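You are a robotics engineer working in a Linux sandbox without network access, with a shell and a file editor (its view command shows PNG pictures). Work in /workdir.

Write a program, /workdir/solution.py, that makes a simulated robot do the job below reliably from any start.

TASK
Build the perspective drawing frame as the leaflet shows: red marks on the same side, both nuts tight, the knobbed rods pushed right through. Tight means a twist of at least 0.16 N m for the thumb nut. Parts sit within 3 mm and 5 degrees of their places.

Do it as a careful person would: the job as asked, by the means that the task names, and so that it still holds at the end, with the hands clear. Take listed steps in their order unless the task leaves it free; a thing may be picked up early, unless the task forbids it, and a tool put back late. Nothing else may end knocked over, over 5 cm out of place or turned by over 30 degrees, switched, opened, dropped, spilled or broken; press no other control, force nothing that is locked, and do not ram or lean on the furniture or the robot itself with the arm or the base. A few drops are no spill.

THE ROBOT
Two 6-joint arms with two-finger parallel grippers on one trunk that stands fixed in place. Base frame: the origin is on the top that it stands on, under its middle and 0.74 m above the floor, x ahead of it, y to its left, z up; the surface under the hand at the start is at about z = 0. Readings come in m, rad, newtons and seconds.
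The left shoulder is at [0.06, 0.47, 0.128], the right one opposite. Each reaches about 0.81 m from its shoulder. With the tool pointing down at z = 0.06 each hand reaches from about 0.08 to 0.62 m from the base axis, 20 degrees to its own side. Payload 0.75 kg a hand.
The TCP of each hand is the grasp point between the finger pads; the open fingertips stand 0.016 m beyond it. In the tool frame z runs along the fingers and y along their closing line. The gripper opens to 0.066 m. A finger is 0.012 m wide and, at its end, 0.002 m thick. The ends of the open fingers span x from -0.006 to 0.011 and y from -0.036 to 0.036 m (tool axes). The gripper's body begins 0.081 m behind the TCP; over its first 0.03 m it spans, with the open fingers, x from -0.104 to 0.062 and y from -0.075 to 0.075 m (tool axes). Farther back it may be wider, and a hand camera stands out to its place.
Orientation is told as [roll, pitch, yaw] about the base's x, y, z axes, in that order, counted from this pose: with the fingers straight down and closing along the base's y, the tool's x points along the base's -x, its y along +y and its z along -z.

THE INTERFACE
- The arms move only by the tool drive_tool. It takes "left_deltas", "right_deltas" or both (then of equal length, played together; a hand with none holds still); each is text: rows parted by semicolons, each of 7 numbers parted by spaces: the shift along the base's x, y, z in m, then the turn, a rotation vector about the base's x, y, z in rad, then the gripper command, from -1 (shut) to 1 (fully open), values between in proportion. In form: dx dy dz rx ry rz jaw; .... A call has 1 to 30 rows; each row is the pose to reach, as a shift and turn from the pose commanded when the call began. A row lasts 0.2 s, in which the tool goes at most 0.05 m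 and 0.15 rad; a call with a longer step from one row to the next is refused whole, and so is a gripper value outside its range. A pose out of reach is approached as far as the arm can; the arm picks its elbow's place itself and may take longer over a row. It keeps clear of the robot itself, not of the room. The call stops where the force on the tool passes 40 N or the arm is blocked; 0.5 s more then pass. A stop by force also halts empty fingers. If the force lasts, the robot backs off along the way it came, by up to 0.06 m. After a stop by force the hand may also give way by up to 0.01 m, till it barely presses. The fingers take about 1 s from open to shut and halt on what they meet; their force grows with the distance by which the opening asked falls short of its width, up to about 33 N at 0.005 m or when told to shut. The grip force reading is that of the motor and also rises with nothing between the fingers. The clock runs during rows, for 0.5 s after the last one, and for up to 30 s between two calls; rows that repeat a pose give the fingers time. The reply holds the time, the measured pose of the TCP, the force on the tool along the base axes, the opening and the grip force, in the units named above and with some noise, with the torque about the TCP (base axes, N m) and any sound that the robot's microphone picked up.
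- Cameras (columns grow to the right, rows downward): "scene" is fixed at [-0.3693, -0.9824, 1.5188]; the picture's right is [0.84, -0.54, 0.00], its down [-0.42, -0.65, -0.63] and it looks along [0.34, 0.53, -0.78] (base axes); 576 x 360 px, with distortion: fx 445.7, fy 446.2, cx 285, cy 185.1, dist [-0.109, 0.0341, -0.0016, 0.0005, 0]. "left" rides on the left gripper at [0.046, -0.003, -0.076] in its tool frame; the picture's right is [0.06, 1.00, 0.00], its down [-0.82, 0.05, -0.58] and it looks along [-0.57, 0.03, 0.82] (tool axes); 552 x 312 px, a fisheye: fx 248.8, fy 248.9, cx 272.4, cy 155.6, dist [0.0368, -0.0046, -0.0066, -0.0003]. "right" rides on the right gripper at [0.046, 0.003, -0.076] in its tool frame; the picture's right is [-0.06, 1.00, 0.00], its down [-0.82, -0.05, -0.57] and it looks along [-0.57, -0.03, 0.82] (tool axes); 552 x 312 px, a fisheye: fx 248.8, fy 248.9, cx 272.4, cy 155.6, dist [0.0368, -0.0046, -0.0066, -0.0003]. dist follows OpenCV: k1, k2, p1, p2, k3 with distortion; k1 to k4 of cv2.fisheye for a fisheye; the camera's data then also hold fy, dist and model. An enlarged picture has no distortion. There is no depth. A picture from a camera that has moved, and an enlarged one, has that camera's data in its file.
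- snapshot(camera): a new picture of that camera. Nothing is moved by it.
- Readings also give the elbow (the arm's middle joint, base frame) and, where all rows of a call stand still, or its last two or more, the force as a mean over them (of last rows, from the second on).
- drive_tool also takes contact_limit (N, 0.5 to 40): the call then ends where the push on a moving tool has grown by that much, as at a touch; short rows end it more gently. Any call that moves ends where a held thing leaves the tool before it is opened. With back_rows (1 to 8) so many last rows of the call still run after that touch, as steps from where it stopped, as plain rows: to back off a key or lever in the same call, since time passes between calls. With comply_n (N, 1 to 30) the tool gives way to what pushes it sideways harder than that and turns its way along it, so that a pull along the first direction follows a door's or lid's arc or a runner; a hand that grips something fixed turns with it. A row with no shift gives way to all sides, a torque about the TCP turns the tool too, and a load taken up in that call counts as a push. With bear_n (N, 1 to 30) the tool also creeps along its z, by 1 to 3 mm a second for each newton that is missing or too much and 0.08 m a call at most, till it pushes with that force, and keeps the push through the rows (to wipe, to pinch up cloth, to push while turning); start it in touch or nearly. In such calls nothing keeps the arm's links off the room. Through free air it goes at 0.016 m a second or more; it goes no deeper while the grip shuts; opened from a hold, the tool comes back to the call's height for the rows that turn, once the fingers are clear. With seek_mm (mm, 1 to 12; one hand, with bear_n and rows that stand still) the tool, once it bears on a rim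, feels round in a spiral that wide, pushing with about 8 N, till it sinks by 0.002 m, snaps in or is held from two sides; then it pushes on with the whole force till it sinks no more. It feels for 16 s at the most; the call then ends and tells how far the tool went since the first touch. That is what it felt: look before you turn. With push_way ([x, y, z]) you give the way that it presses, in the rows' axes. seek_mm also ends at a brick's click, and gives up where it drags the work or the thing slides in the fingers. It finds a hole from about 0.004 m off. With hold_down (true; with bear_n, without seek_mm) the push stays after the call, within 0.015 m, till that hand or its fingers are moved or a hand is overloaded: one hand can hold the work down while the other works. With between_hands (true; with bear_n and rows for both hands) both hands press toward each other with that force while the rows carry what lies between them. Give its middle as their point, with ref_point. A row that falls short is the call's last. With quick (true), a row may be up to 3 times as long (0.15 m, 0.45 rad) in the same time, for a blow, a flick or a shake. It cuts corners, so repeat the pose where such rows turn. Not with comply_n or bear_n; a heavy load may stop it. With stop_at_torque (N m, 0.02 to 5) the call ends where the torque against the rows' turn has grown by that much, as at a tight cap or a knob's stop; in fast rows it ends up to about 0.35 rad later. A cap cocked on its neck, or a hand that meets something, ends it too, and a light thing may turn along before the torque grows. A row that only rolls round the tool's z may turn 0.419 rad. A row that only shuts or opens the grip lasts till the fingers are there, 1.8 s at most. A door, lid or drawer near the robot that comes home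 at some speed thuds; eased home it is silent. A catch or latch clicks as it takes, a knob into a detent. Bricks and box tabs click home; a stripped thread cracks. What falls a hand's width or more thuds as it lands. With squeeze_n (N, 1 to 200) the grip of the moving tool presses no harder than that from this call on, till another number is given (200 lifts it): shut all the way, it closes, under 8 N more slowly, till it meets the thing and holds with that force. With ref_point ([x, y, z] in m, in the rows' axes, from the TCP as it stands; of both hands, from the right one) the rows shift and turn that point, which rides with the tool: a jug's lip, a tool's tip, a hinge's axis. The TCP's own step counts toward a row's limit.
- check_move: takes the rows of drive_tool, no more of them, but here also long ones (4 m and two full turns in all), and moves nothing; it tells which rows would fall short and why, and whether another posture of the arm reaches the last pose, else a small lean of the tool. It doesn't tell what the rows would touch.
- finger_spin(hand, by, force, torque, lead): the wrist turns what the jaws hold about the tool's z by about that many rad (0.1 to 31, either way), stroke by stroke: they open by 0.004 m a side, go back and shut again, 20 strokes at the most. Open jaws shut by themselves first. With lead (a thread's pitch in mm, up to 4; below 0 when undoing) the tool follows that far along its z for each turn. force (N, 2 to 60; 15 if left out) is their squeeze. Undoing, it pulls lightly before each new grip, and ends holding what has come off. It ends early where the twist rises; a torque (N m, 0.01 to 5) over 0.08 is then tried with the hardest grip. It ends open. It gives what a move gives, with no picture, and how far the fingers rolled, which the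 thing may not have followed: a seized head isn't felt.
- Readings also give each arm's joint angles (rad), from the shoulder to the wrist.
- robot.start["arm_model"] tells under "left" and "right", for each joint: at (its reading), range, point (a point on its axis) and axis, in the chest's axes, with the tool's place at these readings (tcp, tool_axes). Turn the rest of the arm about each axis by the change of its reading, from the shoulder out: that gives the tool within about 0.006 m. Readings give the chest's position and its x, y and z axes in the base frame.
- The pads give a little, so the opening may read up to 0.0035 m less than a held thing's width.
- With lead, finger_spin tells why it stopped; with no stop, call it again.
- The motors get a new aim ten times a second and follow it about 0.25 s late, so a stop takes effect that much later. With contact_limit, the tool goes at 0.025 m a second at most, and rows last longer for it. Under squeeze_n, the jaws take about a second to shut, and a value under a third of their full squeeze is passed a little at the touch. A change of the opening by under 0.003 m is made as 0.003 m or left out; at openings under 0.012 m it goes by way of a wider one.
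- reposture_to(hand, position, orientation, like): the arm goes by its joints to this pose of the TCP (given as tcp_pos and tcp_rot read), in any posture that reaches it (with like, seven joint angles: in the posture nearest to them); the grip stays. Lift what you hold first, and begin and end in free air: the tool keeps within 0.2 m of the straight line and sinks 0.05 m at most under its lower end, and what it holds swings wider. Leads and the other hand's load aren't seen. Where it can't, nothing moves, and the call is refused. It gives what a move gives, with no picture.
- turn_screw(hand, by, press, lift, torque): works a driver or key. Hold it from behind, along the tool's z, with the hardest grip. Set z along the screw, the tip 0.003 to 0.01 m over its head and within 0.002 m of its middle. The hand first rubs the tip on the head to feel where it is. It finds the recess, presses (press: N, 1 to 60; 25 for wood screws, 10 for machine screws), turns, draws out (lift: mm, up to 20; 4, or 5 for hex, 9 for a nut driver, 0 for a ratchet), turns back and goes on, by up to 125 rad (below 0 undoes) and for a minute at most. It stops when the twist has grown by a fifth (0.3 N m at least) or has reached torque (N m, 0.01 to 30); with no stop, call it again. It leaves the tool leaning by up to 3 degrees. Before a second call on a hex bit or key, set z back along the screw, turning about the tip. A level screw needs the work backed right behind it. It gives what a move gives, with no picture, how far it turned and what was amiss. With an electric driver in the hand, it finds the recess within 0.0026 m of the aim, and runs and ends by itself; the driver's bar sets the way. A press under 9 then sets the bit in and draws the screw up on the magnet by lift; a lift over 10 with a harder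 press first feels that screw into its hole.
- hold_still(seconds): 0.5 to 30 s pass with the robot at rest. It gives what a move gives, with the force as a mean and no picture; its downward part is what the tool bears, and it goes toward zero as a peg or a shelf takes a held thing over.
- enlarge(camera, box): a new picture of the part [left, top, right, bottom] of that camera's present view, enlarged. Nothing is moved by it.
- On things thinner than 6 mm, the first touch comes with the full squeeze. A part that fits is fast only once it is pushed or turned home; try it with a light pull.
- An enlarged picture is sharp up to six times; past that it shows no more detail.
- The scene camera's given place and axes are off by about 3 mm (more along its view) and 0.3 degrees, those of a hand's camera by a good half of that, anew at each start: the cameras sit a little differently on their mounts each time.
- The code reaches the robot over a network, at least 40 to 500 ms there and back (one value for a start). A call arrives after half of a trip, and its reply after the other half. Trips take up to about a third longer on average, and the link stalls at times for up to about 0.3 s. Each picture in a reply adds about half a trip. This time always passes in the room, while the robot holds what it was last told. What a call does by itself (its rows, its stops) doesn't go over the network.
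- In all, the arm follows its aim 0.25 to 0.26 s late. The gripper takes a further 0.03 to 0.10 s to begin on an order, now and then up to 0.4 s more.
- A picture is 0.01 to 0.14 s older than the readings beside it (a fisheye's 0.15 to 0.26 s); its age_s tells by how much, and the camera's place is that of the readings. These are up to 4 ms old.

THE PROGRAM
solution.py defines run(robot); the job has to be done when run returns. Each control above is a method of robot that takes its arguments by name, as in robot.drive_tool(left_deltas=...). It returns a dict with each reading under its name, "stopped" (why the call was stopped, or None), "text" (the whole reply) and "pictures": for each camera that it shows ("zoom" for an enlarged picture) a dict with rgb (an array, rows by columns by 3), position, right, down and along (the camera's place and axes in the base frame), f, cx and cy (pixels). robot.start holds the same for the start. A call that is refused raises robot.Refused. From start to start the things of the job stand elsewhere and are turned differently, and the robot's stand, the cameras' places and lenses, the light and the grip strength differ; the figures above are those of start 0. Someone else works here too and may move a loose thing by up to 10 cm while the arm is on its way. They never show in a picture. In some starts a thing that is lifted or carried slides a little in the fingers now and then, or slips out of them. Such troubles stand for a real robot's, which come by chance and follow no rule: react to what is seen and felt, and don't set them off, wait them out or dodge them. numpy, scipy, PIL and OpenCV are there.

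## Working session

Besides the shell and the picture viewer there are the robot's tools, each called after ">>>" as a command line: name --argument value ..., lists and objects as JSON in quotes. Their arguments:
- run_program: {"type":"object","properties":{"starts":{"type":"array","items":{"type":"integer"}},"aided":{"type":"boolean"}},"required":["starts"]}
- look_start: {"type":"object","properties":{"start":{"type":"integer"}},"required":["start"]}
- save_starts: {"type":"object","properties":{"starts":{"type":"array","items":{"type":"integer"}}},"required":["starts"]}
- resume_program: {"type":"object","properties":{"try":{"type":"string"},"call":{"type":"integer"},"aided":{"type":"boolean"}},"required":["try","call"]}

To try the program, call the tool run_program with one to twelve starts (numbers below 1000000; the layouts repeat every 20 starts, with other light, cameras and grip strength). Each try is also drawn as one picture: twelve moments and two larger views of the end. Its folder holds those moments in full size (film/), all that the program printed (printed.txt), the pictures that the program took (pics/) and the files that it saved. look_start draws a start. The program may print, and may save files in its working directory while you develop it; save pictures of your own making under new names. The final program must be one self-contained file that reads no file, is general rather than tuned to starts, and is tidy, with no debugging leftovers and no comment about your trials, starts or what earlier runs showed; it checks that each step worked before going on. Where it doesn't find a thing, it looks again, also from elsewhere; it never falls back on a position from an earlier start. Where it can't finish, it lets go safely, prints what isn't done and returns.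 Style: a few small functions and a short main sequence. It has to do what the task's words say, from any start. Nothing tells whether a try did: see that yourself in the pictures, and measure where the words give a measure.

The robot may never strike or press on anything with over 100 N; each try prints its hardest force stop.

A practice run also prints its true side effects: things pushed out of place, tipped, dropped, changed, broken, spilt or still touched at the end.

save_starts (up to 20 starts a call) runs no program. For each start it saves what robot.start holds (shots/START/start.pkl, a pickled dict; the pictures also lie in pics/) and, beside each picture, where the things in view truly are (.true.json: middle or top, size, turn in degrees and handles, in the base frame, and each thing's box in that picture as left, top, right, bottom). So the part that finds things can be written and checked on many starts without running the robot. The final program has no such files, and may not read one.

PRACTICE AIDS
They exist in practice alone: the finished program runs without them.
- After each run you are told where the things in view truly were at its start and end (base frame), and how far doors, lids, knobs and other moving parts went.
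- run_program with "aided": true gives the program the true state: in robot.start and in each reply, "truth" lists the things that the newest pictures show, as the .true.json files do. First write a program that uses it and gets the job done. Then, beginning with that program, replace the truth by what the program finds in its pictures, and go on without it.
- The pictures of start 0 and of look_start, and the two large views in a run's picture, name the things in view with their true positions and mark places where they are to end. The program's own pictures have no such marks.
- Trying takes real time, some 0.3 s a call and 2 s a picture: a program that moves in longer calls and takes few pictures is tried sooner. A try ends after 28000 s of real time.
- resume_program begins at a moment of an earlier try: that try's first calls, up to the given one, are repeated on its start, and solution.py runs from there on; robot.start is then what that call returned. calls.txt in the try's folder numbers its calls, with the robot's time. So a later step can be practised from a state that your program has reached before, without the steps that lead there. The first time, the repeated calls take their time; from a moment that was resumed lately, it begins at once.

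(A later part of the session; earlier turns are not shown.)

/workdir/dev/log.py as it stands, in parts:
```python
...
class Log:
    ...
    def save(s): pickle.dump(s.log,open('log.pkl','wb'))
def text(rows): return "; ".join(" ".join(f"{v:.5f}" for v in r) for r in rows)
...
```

View /workdir/v/final_a.png

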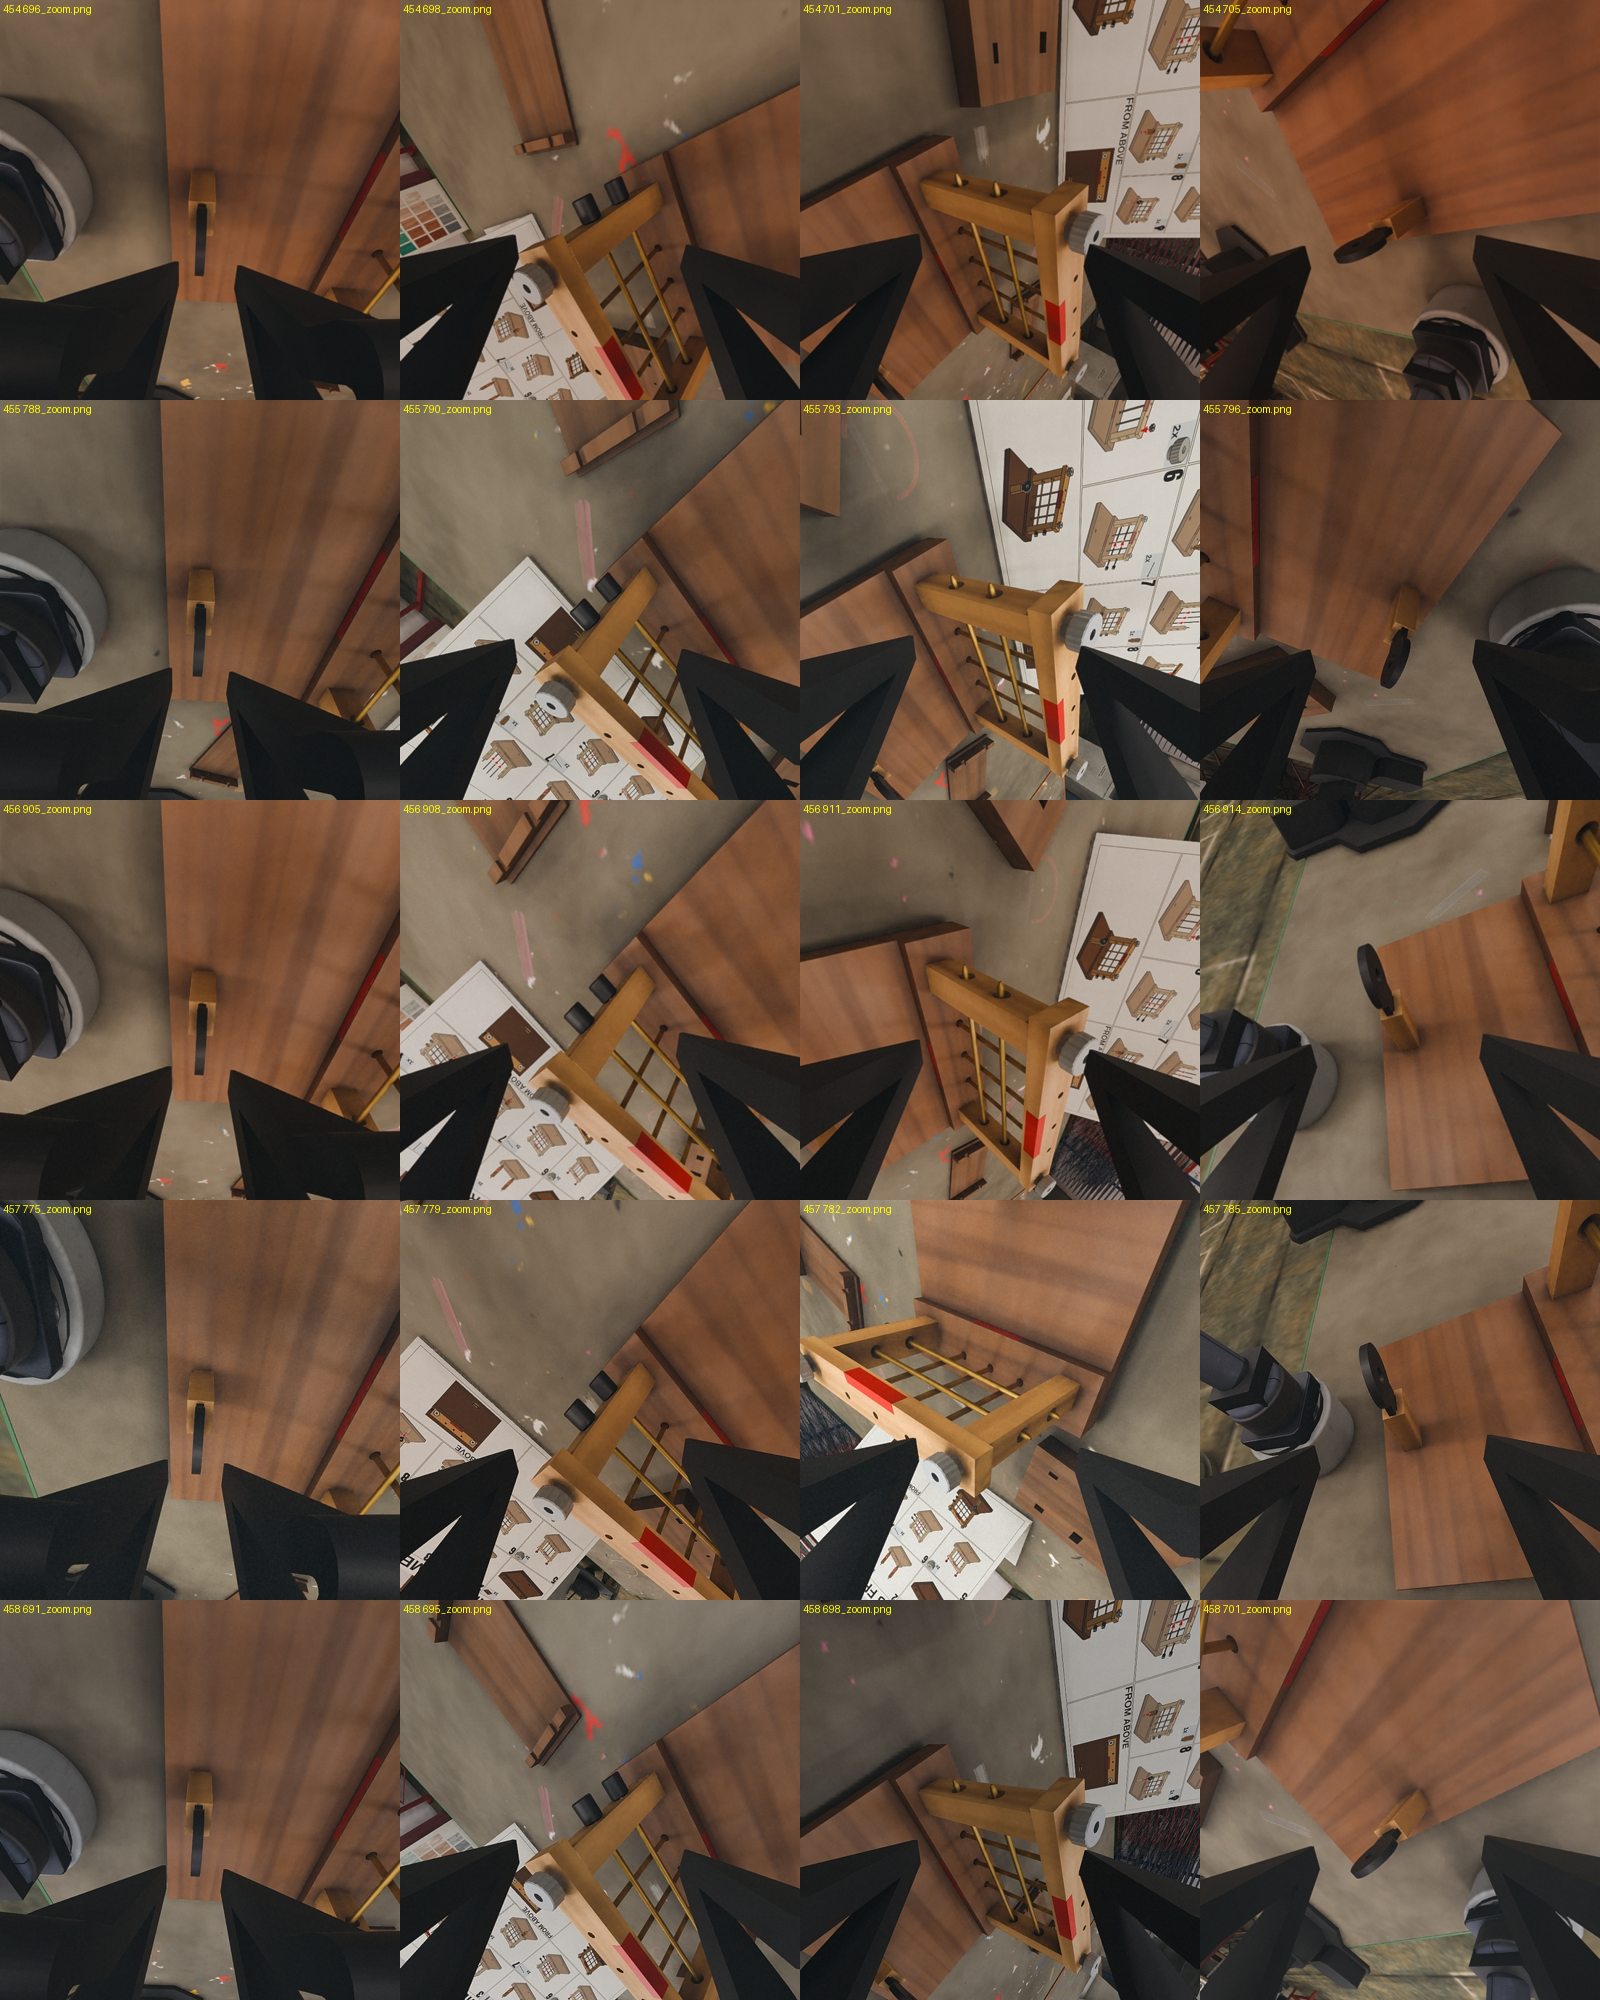

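View /workdir/v/final_b.png

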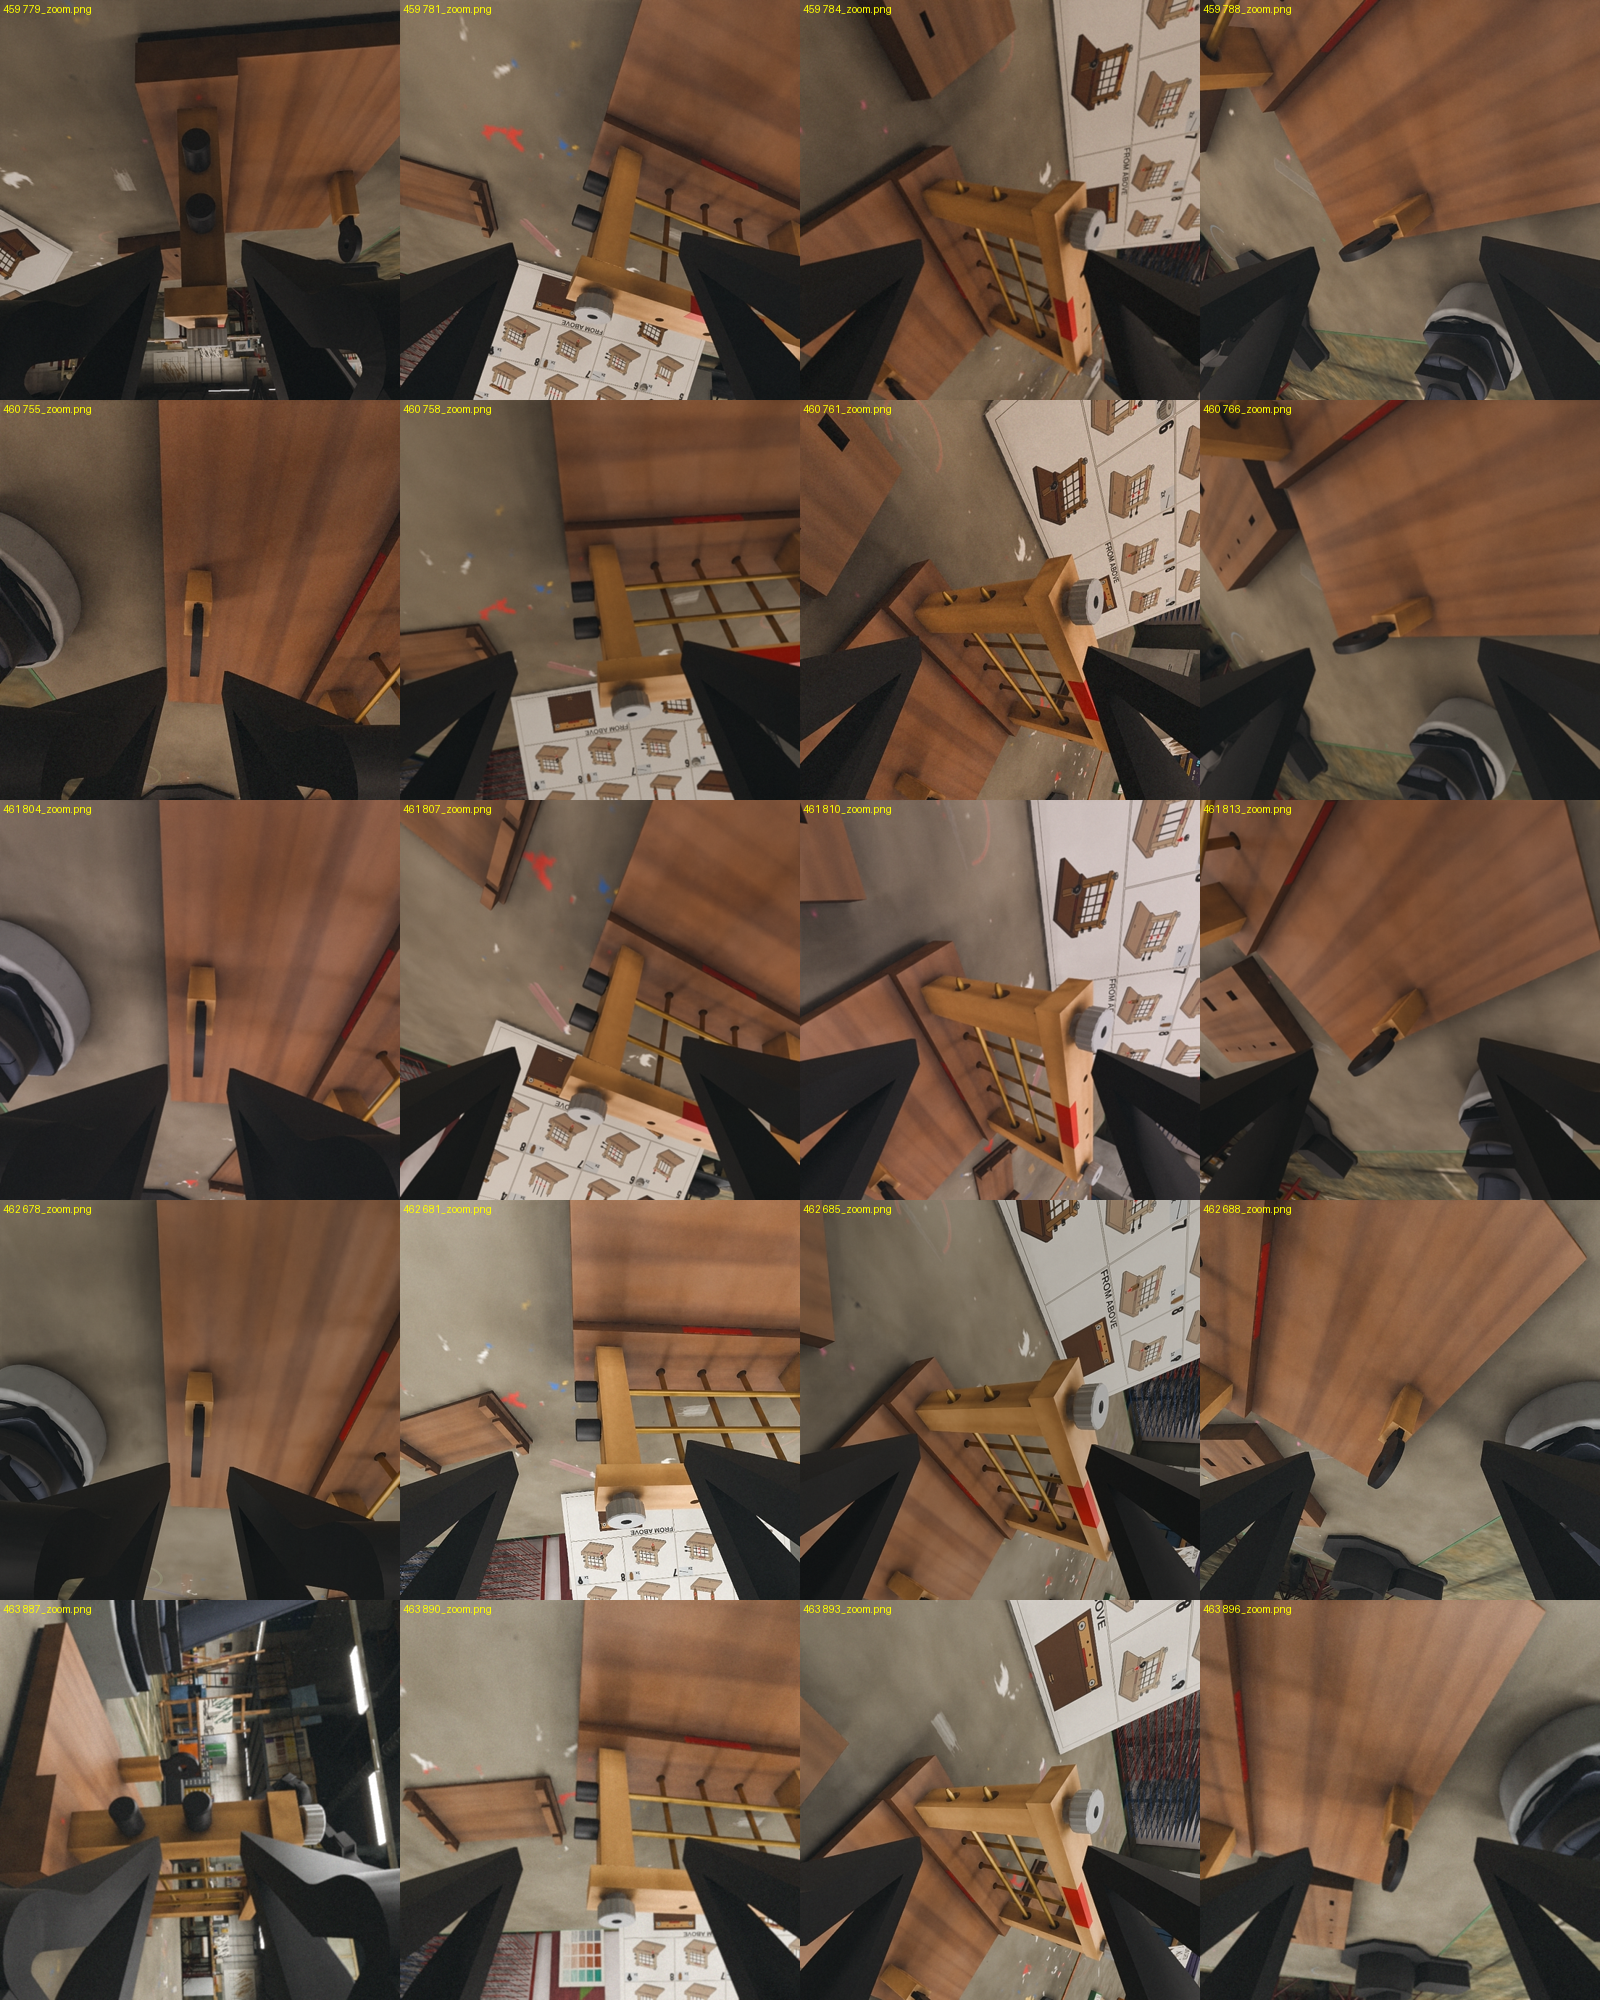

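```bash
cd /workdir; cat > /tmp/seq.py <<'EOF'
import sys, glob, os
from PIL import Image, ImageDraw
d=sys.argv[1]; a,b=int(sys.argv[2]),int(sys.argv[3]); out=sys.argv[4]; w=int(sys.argv[5]) if len(sys.argv)>5 else 130
ps=sorted(glob.glob(d+'/pics/*_zoom.png'), key=lambda p:int(os.path.basename(p).split('_')[0]))
ps=[p for p in ps if a<=int(os.path.basename(p).split('_')[0])<=b]
n=1690//w
S=Image.new('RGB',(w*n,w*((len(ps)+n-1)//n)))
for k,p in enumerate(ps):
    i=Image.open(p).convert('RGB').resize((w,w),Image.LANCZOS)
    ImageDraw.Draw(i).text((2,2),os.path.basename(p).split('_')[0],fill='yellow')
    S.paste(i,(k%n*w,k//n*w))
S.save(out); print(len(ps),S.size)
EOF
python3 /tmp/seq.py runs/054_start456 0 9999 v/seq456.png 105; python3 /tmp/seq.py runs/054_start463 0 9999 v/seq463.png 105
for d in runs/054_start*; do echo "$d $(tail -1 $d/calls.txt) : $(awk '{print $4}' $d/calls.txt | sort | uniq -c | tr '\n' ' ' | tr -s ' ')"; done; cat dev/slips.py | head -40
```

```text
194 (1680, 1365)
152 (1680, 1050)
runs/054_start454 655 1375.6 s drive_tool :  510 drive_tool 140 enlarge 5 reposture_to 
runs/054_start455 745 1534.0 s drive_tool :  578 drive_tool 163 enlarge 4 reposture_to 
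runs/054_start456 859 1970.3 s drive_tool :  657 drive_tool 194 enlarge 8 reposture_to 
runs/054_start457 736 1707.5 s drive_tool :  566 drive_tool 166 enlarge 4 reposture_to 
runs/054_start458 650 1442.2 s drive_tool :  508 drive_tool 138 enlarge 4 reposture_to 
runs/054_start459 735 1543.9 s drive_tool :  572 drive_tool 159 enlarge 4 reposture_to 
runs/054_start460 715 1711.5 s drive_tool :  566 drive_tool 145 enlarge 4 reposture_to 
runs/054_start461 760 1480.5 s drive_tool :  608 drive_tool 147 enlarge 5 reposture_to 
runs/054_start462 639 1345.8 s drive_tool :  487 drive_tool 148 enlarge 4 reposture_to 
runs/054_start463 843 1733.1 s drive_tool :  685 drive_tool 152 enlarge 6 reposture_to 
import sys,pickle,glob,re,numpy as np,os
n=0
for d in sorted(glob.glob('/workdir/runs/0*')):
    if not os.path.exists(d+'/log.pkl') or d.split('/')[-1]<(sys.argv[1] if len(sys.argv)>1 else ''): continue
    try: L=pickle.load(open(d+'/log.pkl','rb'))
    except Exception: continue
    tr=open(d+'/trace.txt').read() if os.path.exists(d+'/trace.txt') else ''
    F=[(int(m.group(1)),float(m.group(2)),m.group(3)) for m in re.finditer(r'\[(\d+) (\d+)s\] fetch (\w+)',tr) if m.group(3)]
    G=[(int(m.group(1)),float(m.group(2))) for m in re.finditer(r'\[(\d+) (\d+)s\] fetch ->',tr)]; n+=len(G)
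    for k,(nm,kw,r) in enumerate(L):
        if 'left the tool' in (r.get('stopped') or '') or 'thud' in r.get('text',''):
            g=[x for x in G if x[0]<=k]; f=[x for x in F if x[0]<=k]
            s='left' if 'left_deltas' in kw else 'right'
            print(d[-12:],k,f[-1][2] if f else '?','grip#',len(g),'dt',round(r['time']-g[-1][1]) if g else '','z',r.get(s+'_tcp_pos',[0,0,0])[2],'L' if 'left the' in (r.get('stopped') or '') else '','thud' if 'thud' in r['text'] else '')
print(n,'grips')
```

View /workdir/v/seq456.png

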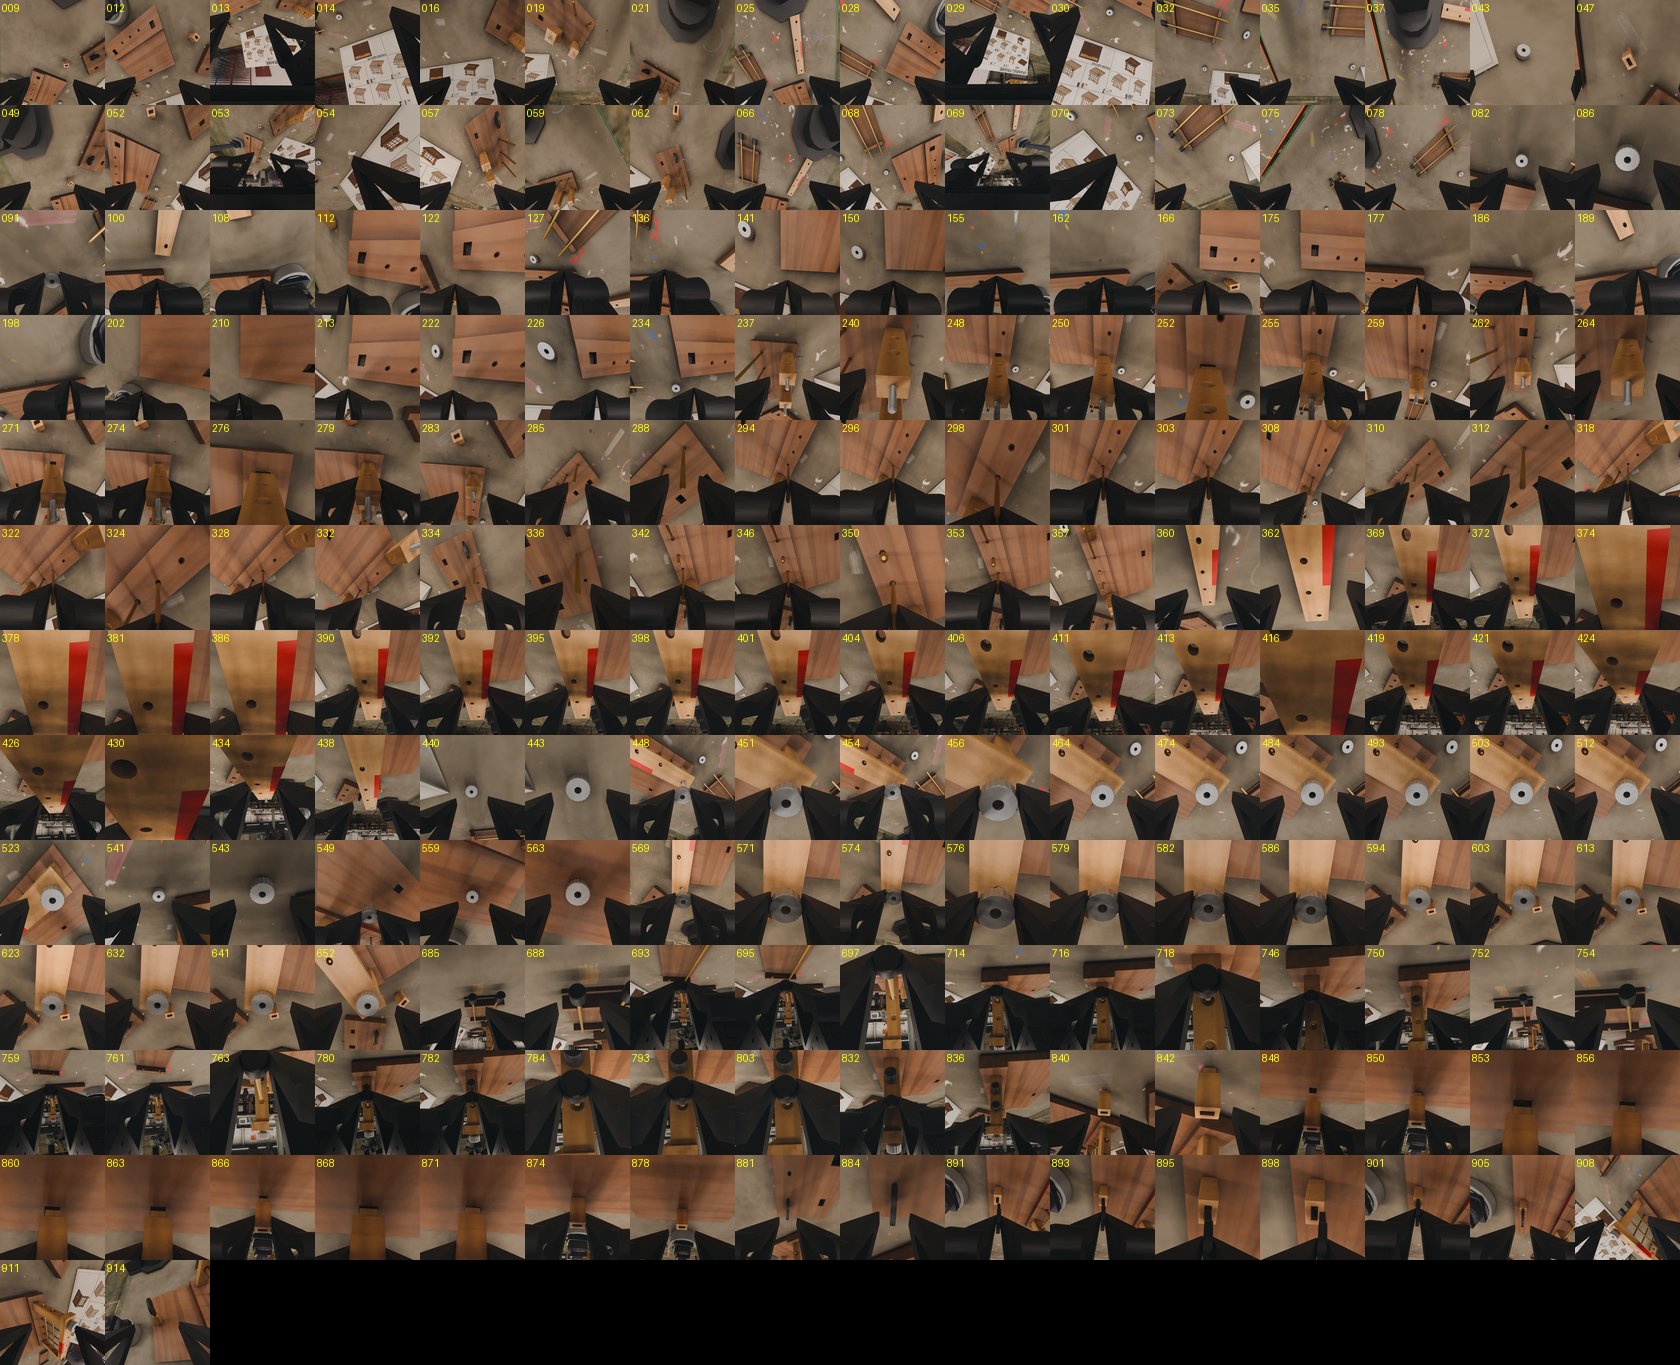

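```bash
cd /workdir; for s in 454 455 457 458 459 460 461 462; do python3 /tmp/seq.py runs/054_start$s 0 9999 v/seq$s.png 105; done
```

```text
140 (1680, 945)
163 (1680, 1155)
166 (1680, 1155)
138 (1680, 945)
159 (1680, 1050)
145 (1680, 1050)
147 (1680, 1050)
148 (1680, 1050)
```

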